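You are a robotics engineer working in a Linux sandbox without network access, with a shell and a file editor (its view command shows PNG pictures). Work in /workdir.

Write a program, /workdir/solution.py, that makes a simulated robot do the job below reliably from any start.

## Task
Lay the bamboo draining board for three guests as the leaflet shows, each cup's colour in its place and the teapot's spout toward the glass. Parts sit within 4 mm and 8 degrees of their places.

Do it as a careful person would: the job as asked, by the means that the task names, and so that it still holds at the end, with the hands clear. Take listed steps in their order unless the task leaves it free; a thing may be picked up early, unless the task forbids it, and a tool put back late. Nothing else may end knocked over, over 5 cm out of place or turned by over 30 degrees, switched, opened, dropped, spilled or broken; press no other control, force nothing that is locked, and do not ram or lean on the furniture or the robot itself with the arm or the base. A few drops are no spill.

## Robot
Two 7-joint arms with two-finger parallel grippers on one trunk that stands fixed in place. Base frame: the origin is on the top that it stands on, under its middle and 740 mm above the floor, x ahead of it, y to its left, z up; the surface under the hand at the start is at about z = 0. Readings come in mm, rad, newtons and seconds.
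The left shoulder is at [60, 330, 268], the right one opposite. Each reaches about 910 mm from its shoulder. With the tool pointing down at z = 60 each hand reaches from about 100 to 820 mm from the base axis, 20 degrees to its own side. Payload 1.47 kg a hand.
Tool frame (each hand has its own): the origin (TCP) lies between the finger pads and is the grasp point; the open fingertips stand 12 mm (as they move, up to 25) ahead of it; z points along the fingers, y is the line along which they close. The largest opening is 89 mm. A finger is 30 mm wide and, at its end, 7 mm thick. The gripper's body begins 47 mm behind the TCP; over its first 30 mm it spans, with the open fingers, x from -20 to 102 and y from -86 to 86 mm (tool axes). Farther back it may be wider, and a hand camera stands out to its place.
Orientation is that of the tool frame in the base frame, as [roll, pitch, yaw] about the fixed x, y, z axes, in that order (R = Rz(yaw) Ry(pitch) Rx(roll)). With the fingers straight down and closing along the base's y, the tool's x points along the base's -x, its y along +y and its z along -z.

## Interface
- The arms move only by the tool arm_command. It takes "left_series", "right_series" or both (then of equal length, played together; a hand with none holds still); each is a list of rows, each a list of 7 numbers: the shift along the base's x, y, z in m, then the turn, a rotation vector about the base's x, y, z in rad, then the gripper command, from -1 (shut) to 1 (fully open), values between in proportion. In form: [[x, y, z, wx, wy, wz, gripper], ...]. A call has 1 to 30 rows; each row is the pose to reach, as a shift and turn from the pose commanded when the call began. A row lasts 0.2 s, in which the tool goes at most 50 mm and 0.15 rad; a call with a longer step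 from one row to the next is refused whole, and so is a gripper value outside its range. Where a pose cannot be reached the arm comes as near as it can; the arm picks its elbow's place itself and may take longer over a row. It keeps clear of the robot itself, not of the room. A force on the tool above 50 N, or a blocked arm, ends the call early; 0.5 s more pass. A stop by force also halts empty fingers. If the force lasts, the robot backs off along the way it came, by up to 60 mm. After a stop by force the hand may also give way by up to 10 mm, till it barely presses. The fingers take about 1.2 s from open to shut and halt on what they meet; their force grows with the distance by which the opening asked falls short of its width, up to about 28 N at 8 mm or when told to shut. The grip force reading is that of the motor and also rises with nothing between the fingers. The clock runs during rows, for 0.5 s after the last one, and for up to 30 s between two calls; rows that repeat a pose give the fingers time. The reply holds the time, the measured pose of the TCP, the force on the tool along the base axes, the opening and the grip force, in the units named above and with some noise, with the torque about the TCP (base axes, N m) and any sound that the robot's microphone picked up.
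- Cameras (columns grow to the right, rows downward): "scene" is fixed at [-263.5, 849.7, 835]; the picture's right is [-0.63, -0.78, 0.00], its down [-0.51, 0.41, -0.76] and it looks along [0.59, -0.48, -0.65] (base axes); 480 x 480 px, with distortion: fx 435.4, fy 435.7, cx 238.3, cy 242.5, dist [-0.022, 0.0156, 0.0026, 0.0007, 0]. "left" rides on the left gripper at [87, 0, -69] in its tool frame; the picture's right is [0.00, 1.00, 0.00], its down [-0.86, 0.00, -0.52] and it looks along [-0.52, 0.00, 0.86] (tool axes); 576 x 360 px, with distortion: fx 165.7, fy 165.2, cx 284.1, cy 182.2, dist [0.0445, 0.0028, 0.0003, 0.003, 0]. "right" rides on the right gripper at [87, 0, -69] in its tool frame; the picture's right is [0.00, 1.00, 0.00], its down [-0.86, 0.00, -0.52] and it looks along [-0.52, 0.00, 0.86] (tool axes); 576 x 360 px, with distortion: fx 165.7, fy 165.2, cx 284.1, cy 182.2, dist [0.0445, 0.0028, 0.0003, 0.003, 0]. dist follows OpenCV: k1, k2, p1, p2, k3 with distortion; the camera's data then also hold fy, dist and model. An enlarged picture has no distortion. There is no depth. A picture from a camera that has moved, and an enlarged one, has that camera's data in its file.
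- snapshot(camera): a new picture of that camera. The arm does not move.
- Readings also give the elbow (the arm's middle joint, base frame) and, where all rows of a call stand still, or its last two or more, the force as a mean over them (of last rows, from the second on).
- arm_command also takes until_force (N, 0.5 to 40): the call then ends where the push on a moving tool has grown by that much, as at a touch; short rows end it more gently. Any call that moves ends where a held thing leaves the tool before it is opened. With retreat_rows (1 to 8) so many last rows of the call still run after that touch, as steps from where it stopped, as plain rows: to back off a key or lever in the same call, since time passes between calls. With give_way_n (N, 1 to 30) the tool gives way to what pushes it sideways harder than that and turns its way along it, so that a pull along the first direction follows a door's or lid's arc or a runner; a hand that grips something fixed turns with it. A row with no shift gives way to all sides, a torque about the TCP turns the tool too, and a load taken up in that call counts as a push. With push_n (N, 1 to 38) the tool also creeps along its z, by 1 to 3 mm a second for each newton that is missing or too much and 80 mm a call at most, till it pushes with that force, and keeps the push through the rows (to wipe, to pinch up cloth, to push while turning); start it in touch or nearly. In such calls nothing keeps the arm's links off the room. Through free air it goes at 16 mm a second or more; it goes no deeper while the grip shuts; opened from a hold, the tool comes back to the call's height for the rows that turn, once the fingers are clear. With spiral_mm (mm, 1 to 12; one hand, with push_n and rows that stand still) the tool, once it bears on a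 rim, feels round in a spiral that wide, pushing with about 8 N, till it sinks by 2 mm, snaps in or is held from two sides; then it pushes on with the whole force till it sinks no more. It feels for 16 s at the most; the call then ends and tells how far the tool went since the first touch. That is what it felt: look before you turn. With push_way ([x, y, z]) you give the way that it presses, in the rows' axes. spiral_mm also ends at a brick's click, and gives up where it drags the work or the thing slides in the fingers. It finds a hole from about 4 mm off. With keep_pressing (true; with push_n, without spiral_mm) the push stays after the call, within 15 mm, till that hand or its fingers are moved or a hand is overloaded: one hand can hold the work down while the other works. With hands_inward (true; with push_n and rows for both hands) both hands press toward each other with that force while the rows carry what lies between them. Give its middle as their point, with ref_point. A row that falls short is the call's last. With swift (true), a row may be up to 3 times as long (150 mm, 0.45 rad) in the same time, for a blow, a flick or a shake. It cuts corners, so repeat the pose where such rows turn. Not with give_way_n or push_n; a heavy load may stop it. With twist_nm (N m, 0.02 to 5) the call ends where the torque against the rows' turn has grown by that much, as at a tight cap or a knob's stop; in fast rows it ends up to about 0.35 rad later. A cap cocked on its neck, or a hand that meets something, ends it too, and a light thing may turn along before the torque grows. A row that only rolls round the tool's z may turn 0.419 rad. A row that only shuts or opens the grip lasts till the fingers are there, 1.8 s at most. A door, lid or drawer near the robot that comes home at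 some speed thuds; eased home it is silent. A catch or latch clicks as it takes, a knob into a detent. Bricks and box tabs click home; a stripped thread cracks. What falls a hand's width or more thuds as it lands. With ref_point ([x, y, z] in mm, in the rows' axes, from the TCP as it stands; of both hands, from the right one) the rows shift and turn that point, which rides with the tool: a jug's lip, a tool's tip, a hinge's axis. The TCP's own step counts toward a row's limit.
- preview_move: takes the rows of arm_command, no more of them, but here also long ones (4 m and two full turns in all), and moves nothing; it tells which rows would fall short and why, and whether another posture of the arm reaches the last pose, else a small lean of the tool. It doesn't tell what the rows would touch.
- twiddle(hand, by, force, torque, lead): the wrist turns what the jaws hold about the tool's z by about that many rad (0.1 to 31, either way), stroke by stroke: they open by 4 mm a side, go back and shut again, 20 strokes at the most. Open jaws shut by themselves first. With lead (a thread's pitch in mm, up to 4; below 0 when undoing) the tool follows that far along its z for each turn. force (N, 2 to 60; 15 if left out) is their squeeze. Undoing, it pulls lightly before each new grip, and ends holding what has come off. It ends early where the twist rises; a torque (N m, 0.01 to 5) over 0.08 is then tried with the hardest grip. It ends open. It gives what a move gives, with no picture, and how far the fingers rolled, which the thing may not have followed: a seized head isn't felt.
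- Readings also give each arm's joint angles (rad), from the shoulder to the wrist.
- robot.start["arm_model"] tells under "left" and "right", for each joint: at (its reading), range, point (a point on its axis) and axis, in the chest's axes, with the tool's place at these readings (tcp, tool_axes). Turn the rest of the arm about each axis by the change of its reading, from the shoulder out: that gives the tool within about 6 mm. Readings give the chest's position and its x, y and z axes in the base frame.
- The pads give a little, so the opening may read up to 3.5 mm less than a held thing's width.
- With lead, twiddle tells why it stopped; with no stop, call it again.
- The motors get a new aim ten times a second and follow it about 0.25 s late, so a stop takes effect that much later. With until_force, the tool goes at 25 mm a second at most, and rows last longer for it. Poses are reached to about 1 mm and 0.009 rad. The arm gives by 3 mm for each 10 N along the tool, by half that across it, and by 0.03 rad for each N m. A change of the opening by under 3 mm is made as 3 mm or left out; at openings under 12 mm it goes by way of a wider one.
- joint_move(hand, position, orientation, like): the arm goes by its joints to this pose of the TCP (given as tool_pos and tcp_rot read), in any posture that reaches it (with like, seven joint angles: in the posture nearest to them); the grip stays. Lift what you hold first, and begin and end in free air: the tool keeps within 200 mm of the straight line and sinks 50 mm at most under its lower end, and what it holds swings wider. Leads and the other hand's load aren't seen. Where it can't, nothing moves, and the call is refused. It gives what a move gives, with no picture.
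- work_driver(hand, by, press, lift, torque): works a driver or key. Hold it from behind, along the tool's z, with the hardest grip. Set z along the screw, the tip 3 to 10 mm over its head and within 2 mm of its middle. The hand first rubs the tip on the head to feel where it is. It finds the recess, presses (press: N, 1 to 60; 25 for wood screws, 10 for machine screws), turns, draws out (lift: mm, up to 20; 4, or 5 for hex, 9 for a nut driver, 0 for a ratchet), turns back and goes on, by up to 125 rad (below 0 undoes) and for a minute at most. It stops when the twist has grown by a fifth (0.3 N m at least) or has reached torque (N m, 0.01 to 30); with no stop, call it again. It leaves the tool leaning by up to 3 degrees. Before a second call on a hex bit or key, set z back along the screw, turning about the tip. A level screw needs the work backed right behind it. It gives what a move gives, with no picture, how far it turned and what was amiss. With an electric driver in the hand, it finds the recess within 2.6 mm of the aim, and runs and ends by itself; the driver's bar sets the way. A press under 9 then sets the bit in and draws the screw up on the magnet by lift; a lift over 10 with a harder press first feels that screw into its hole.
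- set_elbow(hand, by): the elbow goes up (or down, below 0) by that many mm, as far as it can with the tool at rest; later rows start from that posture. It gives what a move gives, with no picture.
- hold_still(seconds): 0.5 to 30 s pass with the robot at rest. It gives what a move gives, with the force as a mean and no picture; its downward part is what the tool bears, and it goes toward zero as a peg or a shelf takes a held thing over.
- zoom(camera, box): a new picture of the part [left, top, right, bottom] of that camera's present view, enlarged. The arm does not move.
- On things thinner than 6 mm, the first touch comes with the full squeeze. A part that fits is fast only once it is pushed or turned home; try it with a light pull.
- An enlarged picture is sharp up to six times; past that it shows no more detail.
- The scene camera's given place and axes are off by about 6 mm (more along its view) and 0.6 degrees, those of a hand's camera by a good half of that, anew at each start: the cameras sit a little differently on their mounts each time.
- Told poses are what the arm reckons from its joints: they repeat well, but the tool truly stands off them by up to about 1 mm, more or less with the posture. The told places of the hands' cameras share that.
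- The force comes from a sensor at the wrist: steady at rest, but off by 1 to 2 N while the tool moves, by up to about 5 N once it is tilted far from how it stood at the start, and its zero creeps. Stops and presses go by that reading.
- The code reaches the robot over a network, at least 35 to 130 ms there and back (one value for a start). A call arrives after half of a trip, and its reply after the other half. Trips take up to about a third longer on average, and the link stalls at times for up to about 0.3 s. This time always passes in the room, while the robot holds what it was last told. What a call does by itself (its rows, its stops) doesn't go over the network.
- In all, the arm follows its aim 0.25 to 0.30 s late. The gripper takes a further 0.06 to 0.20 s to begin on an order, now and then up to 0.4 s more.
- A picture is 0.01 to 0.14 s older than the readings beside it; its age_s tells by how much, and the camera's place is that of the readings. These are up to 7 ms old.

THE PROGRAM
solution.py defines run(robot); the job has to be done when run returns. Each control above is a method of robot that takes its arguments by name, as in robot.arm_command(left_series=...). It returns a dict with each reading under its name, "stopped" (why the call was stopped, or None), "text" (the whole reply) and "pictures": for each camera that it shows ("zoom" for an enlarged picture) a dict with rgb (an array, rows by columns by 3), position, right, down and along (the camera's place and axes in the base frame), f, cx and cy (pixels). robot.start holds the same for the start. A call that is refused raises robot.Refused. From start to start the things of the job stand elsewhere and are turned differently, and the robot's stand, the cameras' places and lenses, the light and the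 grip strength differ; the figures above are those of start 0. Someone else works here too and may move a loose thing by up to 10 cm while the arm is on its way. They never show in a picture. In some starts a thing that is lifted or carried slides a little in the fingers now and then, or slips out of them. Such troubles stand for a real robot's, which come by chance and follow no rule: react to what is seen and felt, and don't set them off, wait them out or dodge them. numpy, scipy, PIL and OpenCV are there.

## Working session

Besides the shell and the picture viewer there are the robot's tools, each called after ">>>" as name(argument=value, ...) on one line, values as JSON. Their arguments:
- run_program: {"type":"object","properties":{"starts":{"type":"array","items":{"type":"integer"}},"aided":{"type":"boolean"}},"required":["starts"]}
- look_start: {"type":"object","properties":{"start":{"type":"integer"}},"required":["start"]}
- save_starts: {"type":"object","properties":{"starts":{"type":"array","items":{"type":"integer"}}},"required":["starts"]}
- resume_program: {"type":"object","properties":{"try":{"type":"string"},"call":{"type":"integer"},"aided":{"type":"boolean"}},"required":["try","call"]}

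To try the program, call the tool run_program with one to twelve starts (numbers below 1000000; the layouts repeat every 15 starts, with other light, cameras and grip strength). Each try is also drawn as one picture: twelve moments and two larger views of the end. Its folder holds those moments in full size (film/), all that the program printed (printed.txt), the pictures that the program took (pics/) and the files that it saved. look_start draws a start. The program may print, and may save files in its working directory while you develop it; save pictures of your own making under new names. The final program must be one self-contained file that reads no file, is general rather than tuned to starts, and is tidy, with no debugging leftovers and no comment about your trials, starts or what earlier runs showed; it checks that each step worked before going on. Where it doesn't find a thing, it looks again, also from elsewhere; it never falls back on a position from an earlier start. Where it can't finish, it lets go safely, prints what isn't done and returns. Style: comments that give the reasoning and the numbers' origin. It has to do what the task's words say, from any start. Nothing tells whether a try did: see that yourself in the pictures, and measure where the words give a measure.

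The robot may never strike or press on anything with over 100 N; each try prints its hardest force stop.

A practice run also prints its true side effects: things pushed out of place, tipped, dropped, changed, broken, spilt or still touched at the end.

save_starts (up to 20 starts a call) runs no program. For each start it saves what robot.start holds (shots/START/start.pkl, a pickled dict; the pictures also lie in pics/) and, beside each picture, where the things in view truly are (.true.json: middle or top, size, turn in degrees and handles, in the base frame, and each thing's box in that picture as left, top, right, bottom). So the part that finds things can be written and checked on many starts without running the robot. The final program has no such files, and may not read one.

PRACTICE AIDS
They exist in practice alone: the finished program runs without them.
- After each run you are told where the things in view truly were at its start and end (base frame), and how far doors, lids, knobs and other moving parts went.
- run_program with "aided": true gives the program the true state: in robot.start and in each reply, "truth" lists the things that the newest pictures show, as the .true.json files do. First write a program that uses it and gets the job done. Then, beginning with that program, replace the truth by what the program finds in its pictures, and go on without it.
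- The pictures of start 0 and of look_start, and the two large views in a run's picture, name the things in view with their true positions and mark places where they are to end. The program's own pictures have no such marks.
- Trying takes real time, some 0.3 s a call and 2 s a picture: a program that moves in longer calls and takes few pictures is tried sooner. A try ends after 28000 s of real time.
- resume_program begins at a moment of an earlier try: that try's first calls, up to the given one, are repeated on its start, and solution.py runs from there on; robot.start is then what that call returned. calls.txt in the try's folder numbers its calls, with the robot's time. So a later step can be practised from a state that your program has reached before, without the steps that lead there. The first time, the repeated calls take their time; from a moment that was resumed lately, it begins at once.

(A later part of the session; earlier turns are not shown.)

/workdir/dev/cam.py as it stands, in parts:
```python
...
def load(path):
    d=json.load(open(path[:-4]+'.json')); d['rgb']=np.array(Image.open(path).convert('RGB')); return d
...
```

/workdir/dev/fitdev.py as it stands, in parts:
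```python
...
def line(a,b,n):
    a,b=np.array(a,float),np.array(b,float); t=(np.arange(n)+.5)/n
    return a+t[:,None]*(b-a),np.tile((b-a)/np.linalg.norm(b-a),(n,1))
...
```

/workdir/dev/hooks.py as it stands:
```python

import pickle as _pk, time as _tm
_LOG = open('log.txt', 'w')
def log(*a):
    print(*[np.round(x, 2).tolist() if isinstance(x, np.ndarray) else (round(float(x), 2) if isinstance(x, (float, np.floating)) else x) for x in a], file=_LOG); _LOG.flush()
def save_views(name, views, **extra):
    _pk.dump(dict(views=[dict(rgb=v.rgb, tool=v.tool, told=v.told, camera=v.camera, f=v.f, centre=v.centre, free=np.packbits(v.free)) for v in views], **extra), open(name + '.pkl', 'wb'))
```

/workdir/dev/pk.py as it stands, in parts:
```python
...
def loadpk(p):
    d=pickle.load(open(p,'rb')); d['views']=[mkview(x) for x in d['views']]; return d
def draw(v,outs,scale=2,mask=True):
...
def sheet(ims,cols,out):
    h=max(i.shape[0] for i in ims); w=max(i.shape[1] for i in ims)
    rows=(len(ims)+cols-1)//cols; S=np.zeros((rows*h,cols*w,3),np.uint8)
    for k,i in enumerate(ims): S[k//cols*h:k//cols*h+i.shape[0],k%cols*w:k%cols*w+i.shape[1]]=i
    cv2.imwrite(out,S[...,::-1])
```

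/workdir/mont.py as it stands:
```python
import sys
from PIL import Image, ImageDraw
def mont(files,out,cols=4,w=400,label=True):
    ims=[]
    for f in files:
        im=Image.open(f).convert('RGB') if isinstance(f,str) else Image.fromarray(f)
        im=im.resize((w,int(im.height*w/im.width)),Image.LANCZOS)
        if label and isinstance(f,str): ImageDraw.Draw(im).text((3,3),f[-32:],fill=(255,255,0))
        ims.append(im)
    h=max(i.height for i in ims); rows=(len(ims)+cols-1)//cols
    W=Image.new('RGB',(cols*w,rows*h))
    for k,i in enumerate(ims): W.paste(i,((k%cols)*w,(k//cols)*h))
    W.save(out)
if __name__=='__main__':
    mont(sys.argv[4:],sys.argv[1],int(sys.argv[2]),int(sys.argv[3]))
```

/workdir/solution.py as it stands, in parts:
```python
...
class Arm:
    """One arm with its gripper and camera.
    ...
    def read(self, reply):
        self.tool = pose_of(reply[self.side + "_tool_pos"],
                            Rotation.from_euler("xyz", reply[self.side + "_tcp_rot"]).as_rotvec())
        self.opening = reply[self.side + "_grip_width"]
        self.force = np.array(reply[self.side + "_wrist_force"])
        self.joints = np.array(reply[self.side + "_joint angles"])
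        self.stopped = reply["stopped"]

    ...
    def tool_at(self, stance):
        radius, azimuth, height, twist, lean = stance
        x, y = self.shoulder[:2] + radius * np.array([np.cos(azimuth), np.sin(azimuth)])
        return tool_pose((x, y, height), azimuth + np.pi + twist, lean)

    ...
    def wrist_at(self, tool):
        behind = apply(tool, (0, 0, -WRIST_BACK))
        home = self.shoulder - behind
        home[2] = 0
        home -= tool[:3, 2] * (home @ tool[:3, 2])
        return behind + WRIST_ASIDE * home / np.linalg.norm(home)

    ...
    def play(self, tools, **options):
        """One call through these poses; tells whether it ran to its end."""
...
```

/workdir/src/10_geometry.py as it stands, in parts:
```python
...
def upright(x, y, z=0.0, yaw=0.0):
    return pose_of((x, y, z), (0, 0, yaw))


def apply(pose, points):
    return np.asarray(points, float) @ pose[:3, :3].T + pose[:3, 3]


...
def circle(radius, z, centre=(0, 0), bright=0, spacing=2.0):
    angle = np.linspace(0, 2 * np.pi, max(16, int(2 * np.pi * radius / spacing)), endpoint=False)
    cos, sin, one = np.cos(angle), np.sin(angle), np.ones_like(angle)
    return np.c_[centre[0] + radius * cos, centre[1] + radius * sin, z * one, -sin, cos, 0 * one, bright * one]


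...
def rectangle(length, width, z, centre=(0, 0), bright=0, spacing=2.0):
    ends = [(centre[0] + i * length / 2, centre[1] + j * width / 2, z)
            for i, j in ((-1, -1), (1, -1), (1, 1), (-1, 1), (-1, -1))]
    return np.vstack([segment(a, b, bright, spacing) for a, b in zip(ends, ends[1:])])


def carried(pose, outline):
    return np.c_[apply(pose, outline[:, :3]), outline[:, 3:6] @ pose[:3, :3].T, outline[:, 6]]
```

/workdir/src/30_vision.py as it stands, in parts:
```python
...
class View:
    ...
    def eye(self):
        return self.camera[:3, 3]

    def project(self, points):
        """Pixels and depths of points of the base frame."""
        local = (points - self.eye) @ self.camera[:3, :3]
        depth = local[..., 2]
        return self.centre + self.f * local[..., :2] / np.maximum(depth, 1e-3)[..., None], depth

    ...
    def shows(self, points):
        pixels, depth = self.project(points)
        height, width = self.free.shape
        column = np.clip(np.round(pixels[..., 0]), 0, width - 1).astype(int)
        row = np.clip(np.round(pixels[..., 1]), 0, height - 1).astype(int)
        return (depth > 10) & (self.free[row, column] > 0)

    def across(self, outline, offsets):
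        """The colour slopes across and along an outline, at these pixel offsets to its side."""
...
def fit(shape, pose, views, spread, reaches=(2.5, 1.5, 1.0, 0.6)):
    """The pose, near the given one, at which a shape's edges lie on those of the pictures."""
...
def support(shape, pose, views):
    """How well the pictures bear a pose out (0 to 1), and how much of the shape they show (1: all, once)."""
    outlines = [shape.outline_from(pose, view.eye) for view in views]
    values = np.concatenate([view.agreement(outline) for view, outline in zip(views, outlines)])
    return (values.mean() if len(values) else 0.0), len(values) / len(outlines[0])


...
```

View /workdir/pics/a.png

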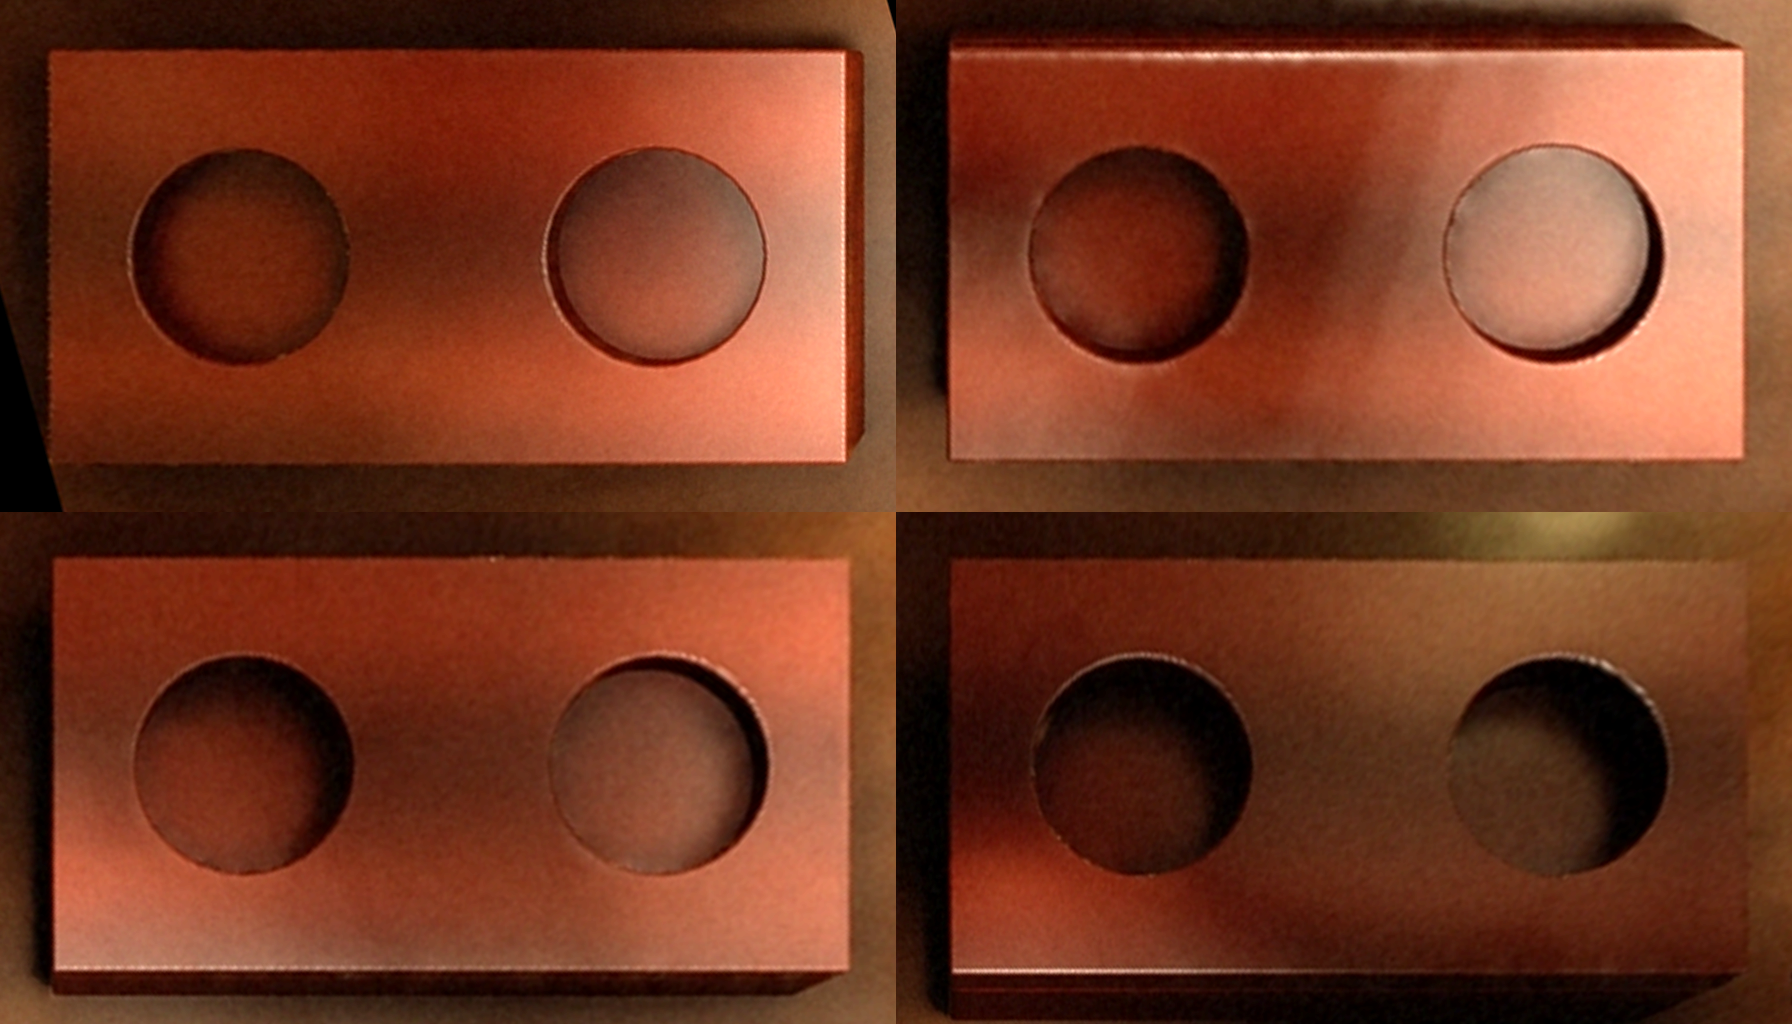

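```bash
cd /workdir && python3 - <<'EOF'
import sys; sys.path.insert(0,'dev')
from pk import *
class Sh:
    def __init__(s,o): s.o=o
    def outline_from(s,pose,eye): return carried(pose,s.o)
d=loadpk('runs/009_start9/glass.pkl'); V=d['views']; t=d['truth']; p=upright(*t['centre'][:2])
R=[]
for z in np.arange(64,68.1,1):
  for r in np.arange(25.5,29.1,.5):
    sh=Sh(np.vstack([circle(r,z,bright=1),circle(r-3,z,bright=-1)]))
    q=fit(sh,p,V,np.array([5,5,0,0,0,0])); R.append((support(sh,q,V)[0],r,z,*q[:2,3]))
print(np.round(sorted(R)[::-1][:4],2))
# radial profile maps
def rz(V,p,rs,zs,sel=None):
    M=np.zeros((len(zs),len(rs))); a=np.linspace(0,2*np.pi,100,endpoint=False)
    for v in V:
        for i,z in enumerate(zs):
            o=np.stack([np.outer(rs,np.cos(a)),np.outer(rs,np.sin(a)),np.full((len(rs),len(a)),z),np.tile(-np.sin(a),(len(rs),1)),np.tile(np.cos(a),(len(rs),1)),np.zeros((len(rs),len(a))),np.zeros((len(rs),len(a)))],-1).reshape(-1,7)
            o=carried(p,o); ac,al,_=v.across(o,np.array([0.])); w=v.shows(o[:,:3]).astype(float)
            if sel: 
                e=v.eye[:2]-p[:2,3]; e/=np.linalg.norm(e); n=o[:,:2]-p[:2,3]; n/=np.linalg.norm(n,axis=1,keepdims=True); w*=(sel*(n@e)>.3)
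            M[i]+=((np.sqrt(np.linalg.norm(ac[:,0],axis=1))-np.sqrt(np.linalg.norm(al[:,0],axis=1)))*w).reshape(len(rs),-1).mean(1)
    return M
def peaks(M,rs,zs,k=8):
    mx=(M==ndimage.maximum_filter(M,(7,7)))&(M>.15*M.max())
    return [(float(round(rs[j],1)),float(round(zs[i],2)),float(round(M[i,j]/M.max(),2))) for i,j in sorted(np.argwhere(mx).tolist(),key=lambda ij:-M[ij[0],ij[1]])[:k]]
b=sorted(R)[-1]; p=upright(b[3],b[4]); np.save('pics/glass_pose.npy',p); rs=np.arange(12,31,.1); zs=np.arange(-2,70,.5)
print('glass',peaks(rz(V,p,rs,zs),rs,zs,10))
# depths: far-side floor edge at known radius
d=loadpk('runs/009_start9/rest.pkl'); p=np.load('pics/rest_pose.npy'); zs=np.arange(8,20,.25); M=rz(d['views'],p,np.array([20.2]),zs,-1)[:,0]; print('rest',[(float(z),round(float(m),2)) for z,m in zip(zs,M) if m>.5*M.max() or z in (11,12,13,14)])
d=loadpk('runs/009_start9/coaster.pkl'); p=upright(354.83,463.11,0,np.radians(-100.3)); 
for s in (-1,1):
    M=rz(d['views'],p@upright(s*26,0),np.array([13.7]),zs,-1)[:,0]; print('coaster',np.round(M[::2],1))
print(zs[::2])
for side in ('left','right'):
    d=loadpk(f'runs/009_start9/{side}_board.pkl'); zs=np.arange(22,37,.5)
    for u,r in ((-118,25.2),(0,30.2),(118,22.2)):
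        M=rz(d['views'],d['pose']@upright(u,48),np.array([r]),zs,-1)[:,0]; k=np.where(M==ndimage.maximum_filter(M,5))[0]; print(side,u,zs[k],M[k].round(1))
EOF
```

```text
[[   0.93   27.     67.    530.18 -143.84]
 [   0.9    26.5    67.    530.19 -143.87]
 [   0.79   27.     66.    530.09 -143.51]
 [   0.7    26.5    66.    530.13 -143.72]]
glass [(26.8, 67.0, 1.0), (23.7, 67.0, 0.87), (25.9, 9.0, 0.57), (22.8, 9.0, 0.55), (25.7, 64.0, 0.46), (24.7, 5.0, 0.45), (20.8, 6.0, 0.41), (24.8, 69.5, 0.39), (19.7, 1.5, 0.38), (20.2, 3.5, 0.35)]
rest [(11.0, 2.14), (12.0, 2.5), (13.0, 1.25), (14.0, 0.14), (17.75, 3.72), (18.0, 5.01), (18.25, 6.04), (18.5, 6.68), (18.75, 6.74), (19.0, 6.12), (19.25, 5.12), (19.5, 4.18), (19.75, 3.42)]
coaster [1.9 1.9 1.8 1.7 1.6 1.4 1.3 1.3 1.2 1.  0.9 1.  1.5 2.1 3.  4.1 5.1 5.6
 5.2 4.5 3.7 3.  2.2 1.5]
coaster [2.6 2.7 2.7 2.8 2.9 3.  3.1 3.2 3.2 3.  2.6 2.2 1.8 2.  3.  4.7 6.4 7.5
 7.4 6.8 5.7 4.2 3.  2.2]
[ 8.   8.5  9.   9.5 10.  10.5 11.  11.5 12.  12.5 13.  13.5 14.  14.5
 15.  15.5 16.  16.5 17.  17.5 18.  18.5 19.  19.5]
left -118 [28.5 34.5] [ 7.1 15.7]
left 0 [35.5] [20.6]
left 118 [29. 35.] [ 8.5 18. ]
right -118 [29. 35.] [ 6.  12.3]
right 0 [23.5 35. ] [ 5.6 20. ]
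right 118 [29.5 34.5] [ 6.7 14.1]
```

```bash
cd /workdir && ls runs/006_start10/pics runs/006_start3/pics | head -60; cat dev/x2.py; python3 - <<'EOF'
import sys; sys.path.insert(0,'dev')
from pk import *
d=loadpk('runs/009_start9/left_board.pkl')
sheet([draw(v,[],1) for v in d['views']][3:9],3,'pics/a.png')
EOF
```

```text
runs/006_start10/pics:
000_left.json
000_left.png
000_right.json
000_right.png
000_scene.json
000_scene.png
001_zoom.json
001_zoom.png
002_zoom.json
002_zoom.png
003_zoom.json
003_zoom.png
004_zoom.json
004_zoom.png
005_zoom.json
005_zoom.png
006_zoom.json
006_zoom.png
007_zoom.json
007_zoom.png
008_zoom.json
008_zoom.png
009_zoom.json
009_zoom.png
010_zoom.json
010_zoom.png
011_zoom.json
011_zoom.png
012_zoom.json
012_zoom.png
013_zoom.json
013_zoom.png

runs/006_start3/pics:
000_left.json
000_left.png
000_right.json
000_right.png
000_scene.json
000_scene.png
001_zoom.json
001_zoom.png
002_zoom.json
002_zoom.png
003_zoom.json
003_zoom.png
004_zoom.json
004_zoom.png
005_zoom.json
005_zoom.png
006_zoom.json
006_zoom.png
007_zoom.json
007_zoom.png
008_zoom.json
008_zoom.png
009_zoom.json
009_zoom.png
010_zoom.json
def run(robot):
    T=robot.start['truth']; p=robot.start['pictures']['scene']
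    for t in T:
        if t['name'] in('leaflet',) or 'board' in t['name']: continue
        P=np.array(t['centre'])-p['position']; z=P@p['along']
        u=p['cx']+p['f']*(P@p['right'])/z; v=p['cy']+p['f']*(P@p['down'])/z
        h=max(40,p['f']*max(t['size'])*0.7/z)
        if 5<u<475 and 5<v<475:
            robot.zoom(camera='scene',box=[int(max(0,u-h)),int(max(0,v-h)),int(min(480,u+h)),int(min(480,v+h))]); log(t['name'],t['centre'],t['yaw'])
```

View /workdir/pics/a.png

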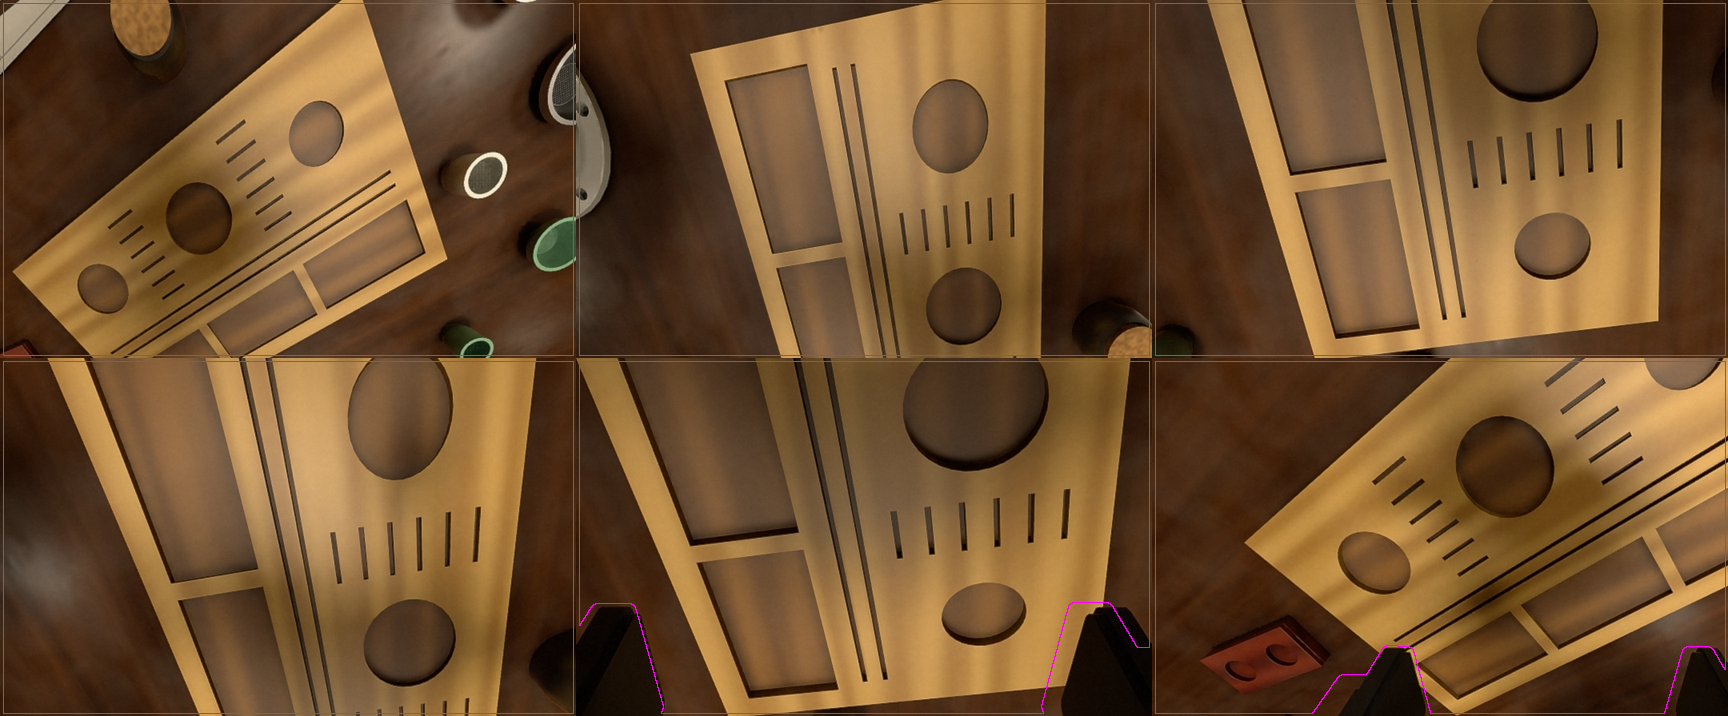

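```bash
cd /workdir
python3 - <<'EOF'
import sys; sys.path.insert(0,'dev')
from pk import *
class Sh:
    def __init__(s,o): s.o=o
    def outline_from(s,pose,eye): return carried(pose,s.o)
d=loadpk('runs/009_start9/jar.pkl'); V=d['views']; t=d['truth']; p=upright(*t['centre'][:2]); R=[]
for z in np.arange(71,75.1,.5):
  for r in np.arange(19,21.6,.25):
    sh=Sh(circle(r,z,bright=1)); q=fit(sh,p,V,np.array([5,5,0,0,0,0])); R.append((support(sh,q,V)[0],r,z,*q[:2,3]))
print(np.round(sorted(R)[::-1][:4],2))
d=loadpk('runs/009_start9/teapot.pkl'); V=d['views']; p=upright(507.01,580.04,0.4,np.radians(-87)); ims=[]
for v in (V[1],V[4],V[2],V[3]):
    g=np.mgrid[-5:60:.15,-65:65:.15]; P=np.stack([g[1],0*g[1],55-g[0]],-1)
    px,_=v.project(apply(p,P)); im=cv2.remap(v.rgb,px[...,0].astype('f'),px[...,1].astype('f'),cv2.INTER_CUBIC)
    im=(255*(im/255.)**.55).astype('uint8')
    for x in range(-60,61,10): cv2.line(im,(int((x+65)/.15),0),(int((x+65)/.15),999),(0,200,200) if x else (255,255,255),1)
    for z in range(0,60,10): cv2.line(im,(0,int((60-z)/.15)),(999,int((60-z)/.15)),(0,200,200) if z%50 else (255,255,255),1)
    ims.append(im)
sheet(ims,2,'pics/a.png')
EOF
python3 mont.py pics/b.png 2 640 shots/2/pics/000_scene.png shots/2/pics/000_left.png shots/5/pics/000_scene.png shots/4/pics/000_scene.png; grep -n "elbow" -A1 runs/009_start9/calls.txt | cut -c1-150 | head
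```

```text
[[  0.91  19.5   72.5  490.72 116.49]
 [  0.91  19.25  72.5  490.65 116.5 ]
 [  0.89  19.5   73.   490.73 116.54]
 [  0.89  19.25  73.   490.66 116.5 ]]
2:2 5.3 s set_elbow
3-3 8.8 s arm_command
4:4 9.8 s set_elbow
5-5 12.2 s arm_command
```

View /workdir/pics/a.png

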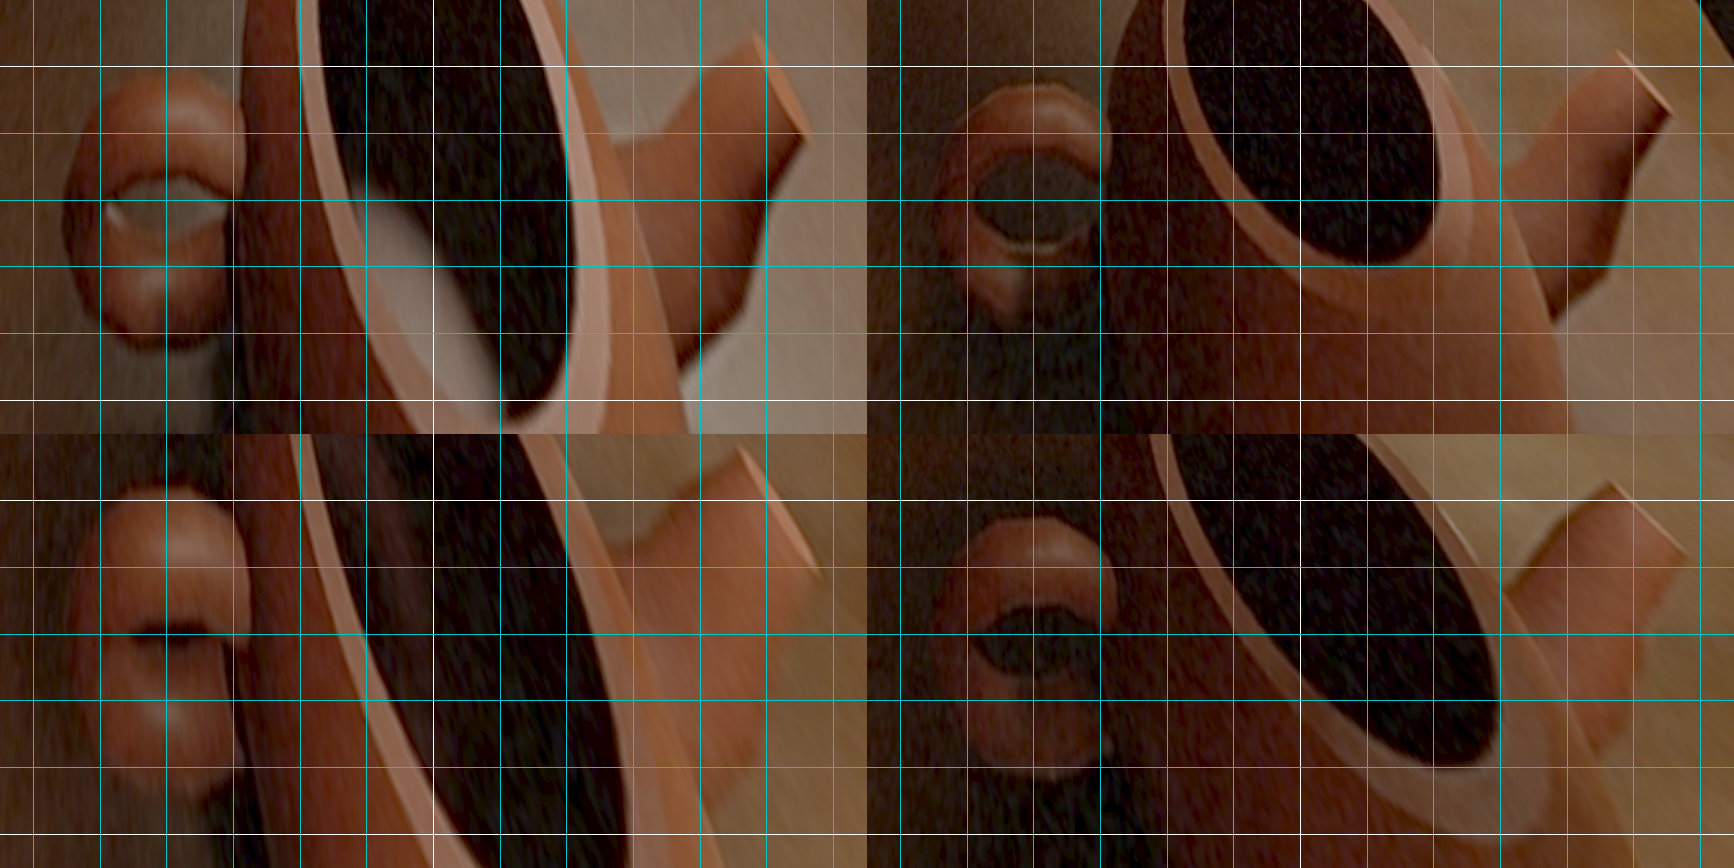

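View /workdir/pics/b.png

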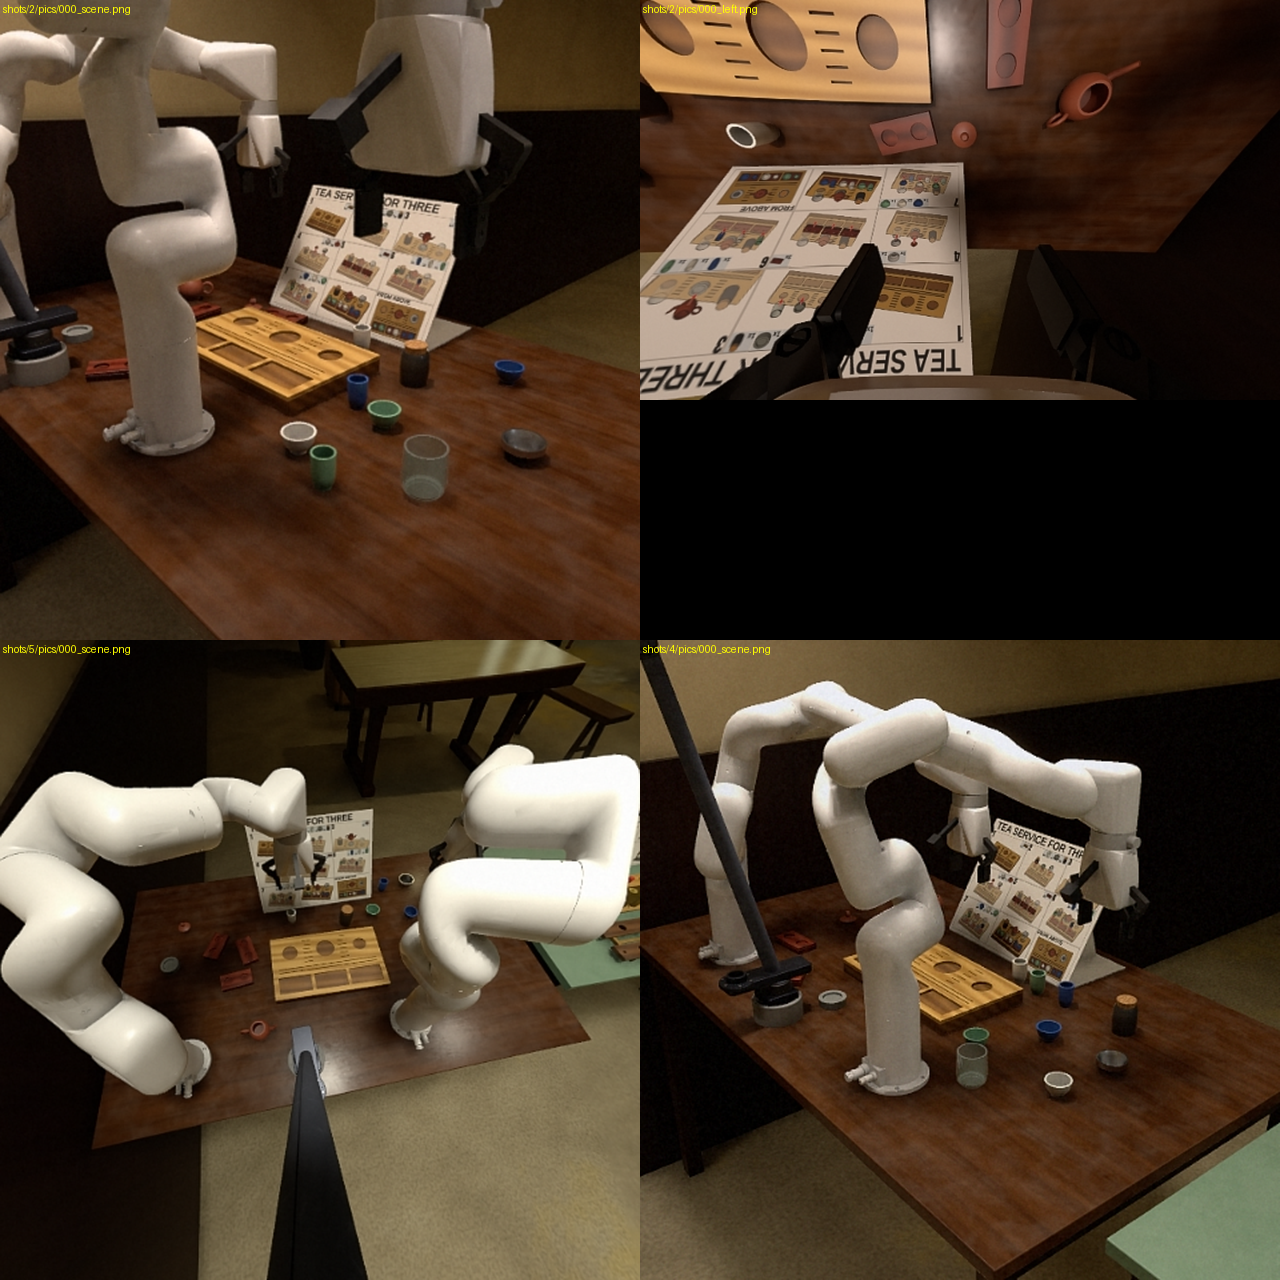

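```bash
cd /workdir && cat dev/cam.py | head -40; python3 - <<'EOF'
import sys,json; sys.path.insert(0,'dev')
from pk import *
def cam(s):
    j=json.load(open(f'shots/{s}/pics/000_scene.json')); return j
def ray(j,u,v):
    K=np.array([[j['f'],0,j['cx']],[0,j.get('fy',j['f']),j['cy']],[0,0,1]]); x,y=cv2.undistortPoints(np.array([[[u,v]]],float),K,np.array(j['dist']))[0,0]
    return np.array(j['position']),x*np.array(j['right'])+y*np.array(j['down'])+np.array(j['along'])
def hit(j,u,v,z):
    o,d=ray(j,u,v); return (o+d*(z-o[2])/d[2]).round()
j=cam(5); k=.75
print(j['position'],'wall',hit(j,205*k,(700-640)*k,-740),hit(j,201*k,(1200-640)*k,-740),'table',hit(j,93*k,(1147-640)*k,0),hit(j,590*k,(1040-640)*k,0))
ims=[]
for s in (2,4,13,3,9,12):
    j=cam(s); im=cv2.imread(f'shots/{s}/pics/000_scene.png')[...,::-1]
    K=np.array([[j['f'],0,j['cx']],[0,j.get('fy',j['f']),j['cy']],[0,0,1]]); R=np.array([j['right'],j['down'],j['along']])
    def pr(P): return cv2.projectPoints((np.array(P,float)-j['position'])@R.T,np.zeros(3),np.zeros(3),K,np.array(j['dist']))[0][:,0]
    c=pr([[-20,0,60]])[0]; S=5; M=np.array([[S,0,280-S*c[0]],[0,S,220-S*c[1]]]); w=cv2.warpAffine(im,M,(560,440),flags=cv2.INTER_CUBIC); w=(255*(w/255.)**.6).astype('uint8')
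    for o,col in ((circle(45,0),(0,255,0)),(circle(45,45),(0,255,0)),(rectangle(190,50,95,(-45,0)),(255,0,0))):
        for p in pr(o[:,:3]): cv2.circle(w,tuple(int(x) for x in M@[*p,1]),1,col,-1)
    ims.append(w)
sheet(ims,3,'pics/a.png')
EOF
```

```text
import json, numpy as np, cv2
from PIL import Image
from scipy.spatial.transform import Rotation as Rot
def load(path):
    d=json.load(open(path[:-4]+'.json')); d['rgb']=np.array(Image.open(path).convert('RGB')); return d
class V:
    def __init__(s,d,corr=None):
        s.d=d; s.rgb=d['rgb']; s.c=np.array(d['position'],float)
        M=np.array([d['right'],d['down'],d['along']],float).T; u,_,vt=np.linalg.svd(M); s.M=u@vt
        if corr is not None:
            s.c=s.c+s.M@corr[:3]; s.M=s.M@Rot.from_rotvec(corr[3:6]).as_matrix()
        s.f=np.array([d['f'],d.get('fy',d['f'])]); s.pp=np.array([d['cx'],d['cy']]); s.k=d.get('dist',[0]*5)
    def proj(s,P):
        X=(np.asarray(P,float)-s.c)@s.M; x=X[...,0]/X[...,2]; y=X[...,1]/X[...,2]
        k1,k2,p1,p2,k3=s.k; r=x*x+y*y; g=1+r*(k1+r*(k2+r*k3))
        return np.stack([x*g+2*p1*x*y+p2*(r+2*x*x),y*g+p1*(r+2*y*y)+2*p2*x*y],-1)*s.f+s.pp
    def plane(s,o,ex,ey,nx,ny):
        i,j=np.meshgrid(np.arange(nx),np.arange(ny))
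        P=np.asarray(o)+i[...,None]*np.asarray(ex)+j[...,None]*np.asarray(ey)
        uv=s.proj(P).astype(np.float32)
        return cv2.remap(s.rgb,uv[...,0],uv[...,1],cv2.INTER_CUBIC)
def grid(im,step,off=(0,0),col=(0,255,255),lab=None):
    im=im.copy(); o=im.copy()
    for x in range(off[0]%step,im.shape[1],step): cv2.line(o,(x,0),(x,im.shape[0]),col,1)
    for y in range(off[1]%step,im.shape[0],step): cv2.line(o,(0,y),(im.shape[1],y),col,1)
    return cv2.addWeighted(im,0.75,o,0.25,0)
[-94.8, -11.9, 783.4] wall [5163.  668. -740.] [-401.  580. -740.] table [-99. 560.   0.] [ -90. -832.    0.]
```

View /workdir/pics/a.png

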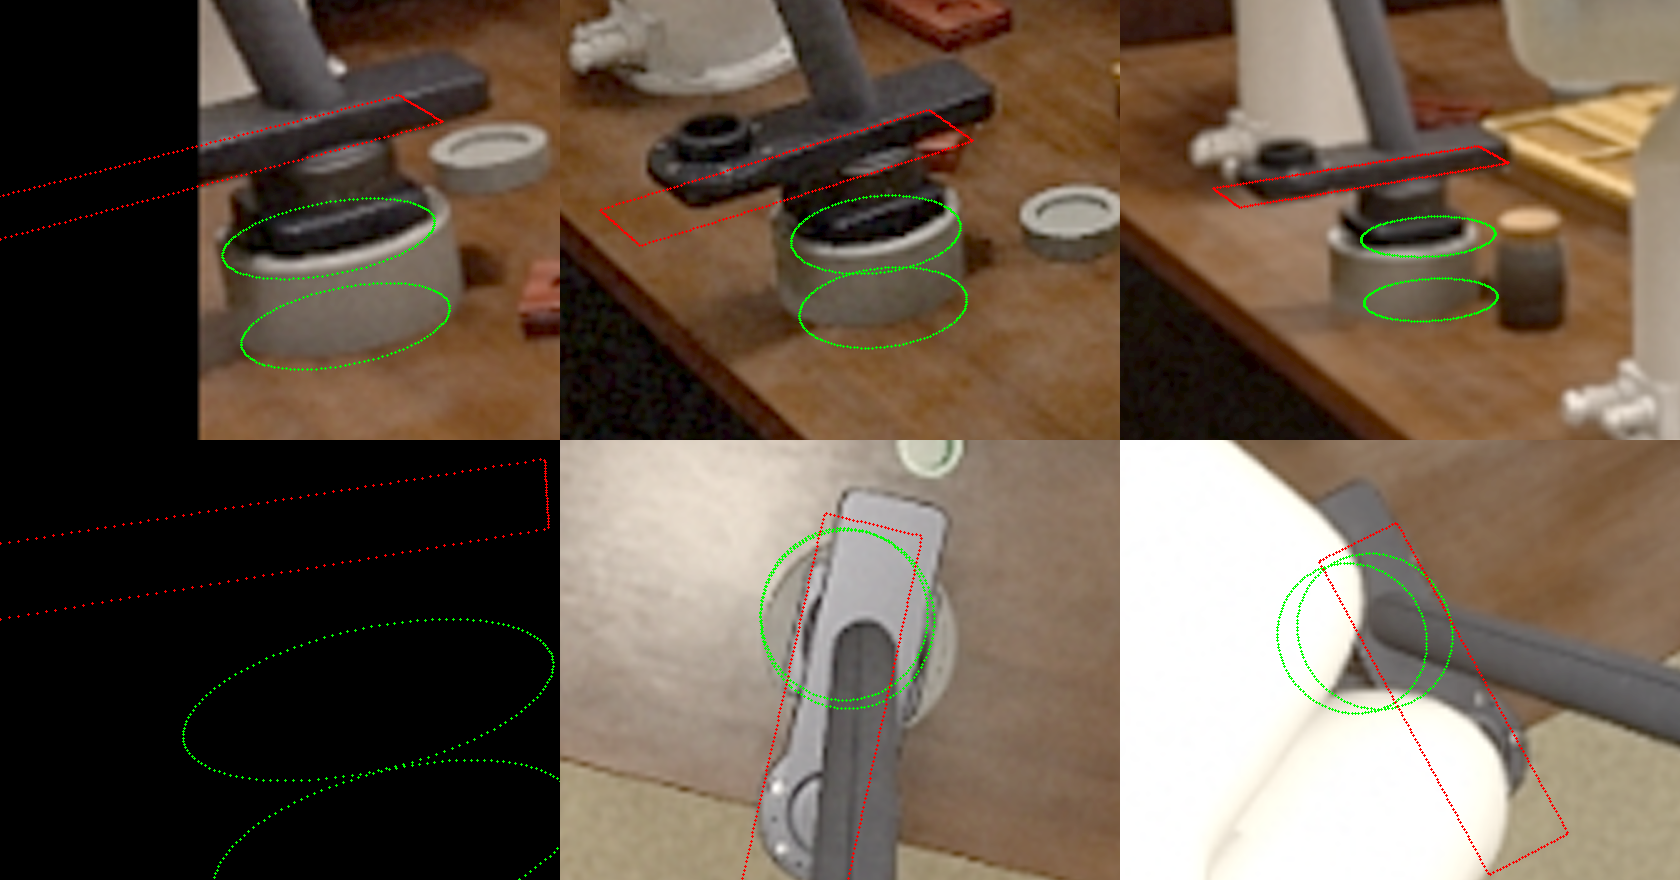

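```bash
cd /workdir
cat > dev/x6.py <<'EOF'
def run(robot):
    a=Arm(robot,'left'); log(robot.start['arm_model']['left']['range'])
    t0=0
    def jm(s):
        nonlocal t0
        T=a.tool_at(np.array(s,float))
        try:
            r=robot.joint_move(hand='left',position=T[:3,3].tolist(),orientation=Rotation.from_matrix(T[:3,:3]).as_euler('xyz').tolist(),like=[-s[1],0,0,2,0,1.2,s[3]])
        except robot.Refused as e:
            log(s,'REFUSED',e); return
        a.read(r); a.aim=T; log(s,'dt',r['time_s']-t0,a.joints,a.tool[:3,3]-T[:3,3],np.array(r['left_elbow']),a.wrist_at(T),r['stopped']); t0=r['time_s']
        return r
    r=jm([400,0.3,330,-2,0]); log(r['text'])
    for s in ([400,0.3,330,-2,0],[400,0.3,330,2,0],[400,0.3,330,1.5,0],[400,0.6,330,1.5,0],[600,0.6,200,1.5,0],[250,0.6,200,0,0],[250,-0.6,200,0,0],[160,0.6,160,0,0.35],[160,0.6,160,0,-0.35],[160,0.6,160,3,0.35],[400,0.6,160,1.57,0.45],[400,0.6,160,-1.57,0.45],[260,0.9,450,0,0],[200,0.9,500,0,0],[400,0.6,160,3.0,0],[400,0.6,160,-3.0,0],[700,0.5,130,0,0],[400,0.5,200,0,0]):
        jm(s)
    T=a.aim.copy(); T[2,3]-=30; a.play([T]); log(a.tool[:3,3]-T[:3,3]); T=T.copy(); T[2,3]+=30; a.play([T]); log(a.tool[:3,3]-T[:3,3])
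EOF
cat src/10* src/30* src/40* dev/hooks.py dev/x6.py > solution.py
```

```text
(no output)
```

>>> run_program(starts=[9], aided=true)

```text
start 9: the program ran to its end; ended at 49 s after 21 calls; force stops 0; side effects: none; picture: runs/010_start9/film.png
truly, at the start (base frame, mm): bamboo draining board middle [320.0, 160.0, 18.0], turned -90.0 degrees; oblong coaster middle [154.0, 467.0, 9.0], turned -94.0 degrees; green aroma cup middle [105.0, -13.0, 25.0], turned 22.0 degrees; green tasting cup middle [162.0, -116.0, 16.0], turned -67.0 degrees; oblong coaster middle [262.0, 581.0, 9.0], turned -89.0 degrees; white aroma cup middle [268.0, -59.0, 25.0], turned -18.0 degrees; white tasting cup middle [378.0, -132.0, 16.0], turned 13.0 degrees; oblong coaster middle [354.0, 463.0, 9.0], turned -100.0 degrees; blue aroma cup middle [231.0, -251.0, 25.0], turned -144.0 degrees; blue tasting cup middle [367.0, -374.0, 16.0], turned 110.0 degrees; stone pot rest middle [253.0, 398.0, 9.0], turned -180.0 degrees; small clay teapot middle [506.0, 581.0, 25.0], turned -87.0 degrees; small clay lid middle [524.0, 410.0, 15.0], turned 95.0 degrees; glass sharing cup middle [530.0, -144.0, 33.0], turned -176.0 degrees; steel leaf sieve middle [283.0, -155.0, 13.0], turned 87.0 degrees; black leaf jar middle [491.0, 116.0, 37.0], turned 99.0 degrees
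truly, at the end (base frame, mm): bamboo draining board middle [320.0, 160.0, 18.0], turned -90.0 degrees; oblong coaster middle [154.0, 467.0, 9.0], turned -94.0 degrees; green aroma cup middle [105.0, -13.0, 25.0], turned 22.0 degrees; green tasting cup middle [162.0, -116.0, 16.0], turned -67.0 degrees; oblong coaster middle [262.0, 581.0, 9.0], turned -89.0 degrees; white aroma cup middle [268.0, -59.0, 25.0], turned -18.0 degrees; white tasting cup middle [378.0, -132.0, 16.0], turned 13.0 degrees; oblong coaster middle [354.0, 463.0, 9.0], turned -100.0 degrees; blue aroma cup middle [231.0, -251.0, 25.0], turned -144.0 degrees; blue tasting cup middle [367.0, -374.0, 16.0], turned 110.0 degrees; stone pot rest middle [253.0, 398.0, 9.0], turned -180.0 degrees; small clay teapot middle [506.0, 581.0, 25.0], turned -87.0 degrees; small clay lid middle [524.0, 410.0, 15.0], turned 95.0 degrees; glass sharing cup middle [530.0, -144.0, 33.0], turned -176.0 degrees; steel leaf sieve middle [283.0, -155.0, 13.0], turned 87.0 degrees; black leaf jar middle [491.0, 116.0, 37.0], turned 99.0 degrees
```

```bash
cd /workdir && cat runs/010_start9/log.txt
```

```text
[[-3.05433, 3.05433], [-2.02458, 2.05949], [-3.05433, 3.05433], [-0.05236, 3.15905], [-3.05433, 3.05433], [-1.65806, 3.10669], [-3.05433, 3.05433]]
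[400, 0.3, 330, -2, 0] dt 3.2 [-0.28, -0.27, -0.02, 2.03, -0.0, 1.38, -1.99] [0.07, 0.09, -0.1] [34.0, 324.0, 563.9] [369.43, 425.75, 577.0] None
time_s: 3.2
left_tool_pos: [442.1, 448.3, 329.9]
left_tcp_rot: [-3.14, -0.004, -1.697]
left_wrist_force: [0.0, 0.0, 0.1]
left_ft_torque: [0.0, -0.01, -0.01]
left_grip_width: 88.8
left_grip_force: 0.1
left_joint angles: [-0.278, -0.269, -0.021, 2.026, -0.002, 1.382, -1.993]
left_elbow: [34.0, 324.0, 563.9]
right_tool_pos: [446.0, -122.8, 279.0]
right_tcp_rot: [3.142, 0.0, 3.142]
right_wrist_force: [-0.2, 0.1, 0.1]
right_ft_torque: [-0.01, -0.02, 0.0]
right_grip_width: 88.8
right_grip_force: 0.1
right_joint angles: [0.738, -0.138, -0.232, 2.039, -0.033, 1.236, -2.621]
right_elbow: [75.8, -331.9, 565.0]
chest position: [-0.1, -0.0, 268.0]
chest axes: [[1.0, 0.0, 0.0], [0.0, 1.0, 0.0], [0.0, 0.0, 1.0]]
[400, 0.3, 330, -2, 0] dt 0.8 [-0.28, -0.27, -0.02, 2.03, -0.0, 1.38, -2.0] [-0.13, 0.09, 0.0] [33.2, 324.1, 564.0] [369.43, 425.75, 577.0] None
[400, 0.3, 330, 2, 0] dt 5.3 [-0.32, -0.27, 0.02, 2.03, 0.0, 1.38, 2.0] [-0.03, -0.21, -0.5] [35.2, 320.1, 563.8] [369.43, 425.75, 577.0] None
[400, 0.3, 330, 1.5, 0] dt 1.3 [-0.26, -0.27, -0.03, 2.03, -0.01, 1.38, 1.5] [-0.03, 0.19, -0.2] [33.0, 324.1, 563.9] [369.43, 425.75, 577.0] None
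[400, 0.6, 330, 1.5, 0] dt 1.9 [-0.62, -0.27, 0.02, 2.03, 0.0, 1.38, 1.49] [0.17, -0.06, -0.4] [39.0, 312.9, 564.0] [327.31, 512.94, 577.0] None
[600, 0.6, 200, 1.5, 0] dt 2.5 [-0.6, 0.46, 0.0, 1.5, 0.0, 1.18, 1.5] [-0.3, 0.31, 0.2] [206.0, 429.9, 507.0] [492.38, 625.87, 447.0] None
[250, 0.6, 200, 0, 0] dt 3.2 [-0.6, -0.78, -0.0, 2.76, -0.0, 1.17, 0.0] [0.27, 0.44, 0.2] [-80.9, 234.9, 512.0] [203.51, 428.25, 447.0] None
[250, -0.6, 200, 0, 0] dt 2.1 [0.59, -0.79, 0.0, 2.77, 0.0, 1.16, -0.0] [0.57, -0.24, 0.4] [-81.0, 425.0, 512.1] [203.51, 231.75, 447.0] None
[160, 0.6, 160, 0, 0.35] dt 1.6 [-0.15, -0.83, -0.43, 2.83, -0.24, 1.45, 0.27] [-0.25, 0.16, 0.2] [-125.9, 324.1, 501.1] [202.93, 427.85, 418.09] None
[160, 0.6, 160, 0, -0.35] REFUSED it found no way there; nothing moved
[160, 0.6, 160, 3, 0.35] REFUSED it found no way there; nothing moved
[400, 0.6, 160, 1.57, 0.45] dt 1.8 [-0.31, -0.08, -0.5, 2.35, 0.48, 1.01, 1.08] [0.47, -0.36, -0.1] [74.1, 361.1, 564.0] [277.55, 589.6, 390.2] None
[400, 0.6, 160, -1.57, 0.45] dt 3.2 [-0.7, -0.07, 0.31, 2.35, -0.5, 1.01, -1.06] [0.57, 0.14, -0.2] [92.0, 336.1, 563.9] [380.72, 438.79, 390.2] None
[260, 0.9, 450, 0, 0] dt 2.0 [-0.88, -0.62, -0.01, 1.94, -0.01, 1.82, 0.01] [-0.32, 0.44, 1.0] [-23.0, 230.9, 535.8] [174.28, 474.13, 697.0] None
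[200, 0.9, 500, 0, 0] dt 1.0 [-0.87, -0.7, -0.01, 1.82, -0.01, 2.02, 0.01] [0.28, -0.07, -0.3] [-37.0, 216.1, 524.9] [136.98, 427.13, 747.0] None
[400, 0.6, 160, 3.0, 0] dt 4.0 [-1.03, -0.15, 0.43, 2.4, 0.08, 0.88, 2.94] [0.07, 0.14, -0.5] [79.9, 321.0, 564.8] [327.31, 512.94, 407.0] None
[400, 0.6, 160, -3.0, 0] dt 7.4 [-0.21, -0.15, -0.39, 2.4, -0.07, 0.88, -2.94] [0.17, 0.54, 0.3] [60.0, 349.9, 565.1] [327.31, 512.94, 407.0] None
[700, 0.5, 130, 0, 0] dt 4.0 [-0.5, 0.98, -0.01, 0.84, 0.0, 1.32, -0.0] [-0.21, 0.4, 0.4] [300.0, 460.8, 386.0] [607.51, 629.16, 377.0] None
[400, 0.5, 200, 0, 0] dt 2.5 [-0.47, -0.2, -0.02, 2.34, -0.01, 1.0, 0.01] [0.37, -0.07, 0.4] [52.9, 327.9, 566.0] [344.24, 485.33, 447.0] None
[0.87, 0.03, 0.4]
[0.27, 0.03, 0.9]
```

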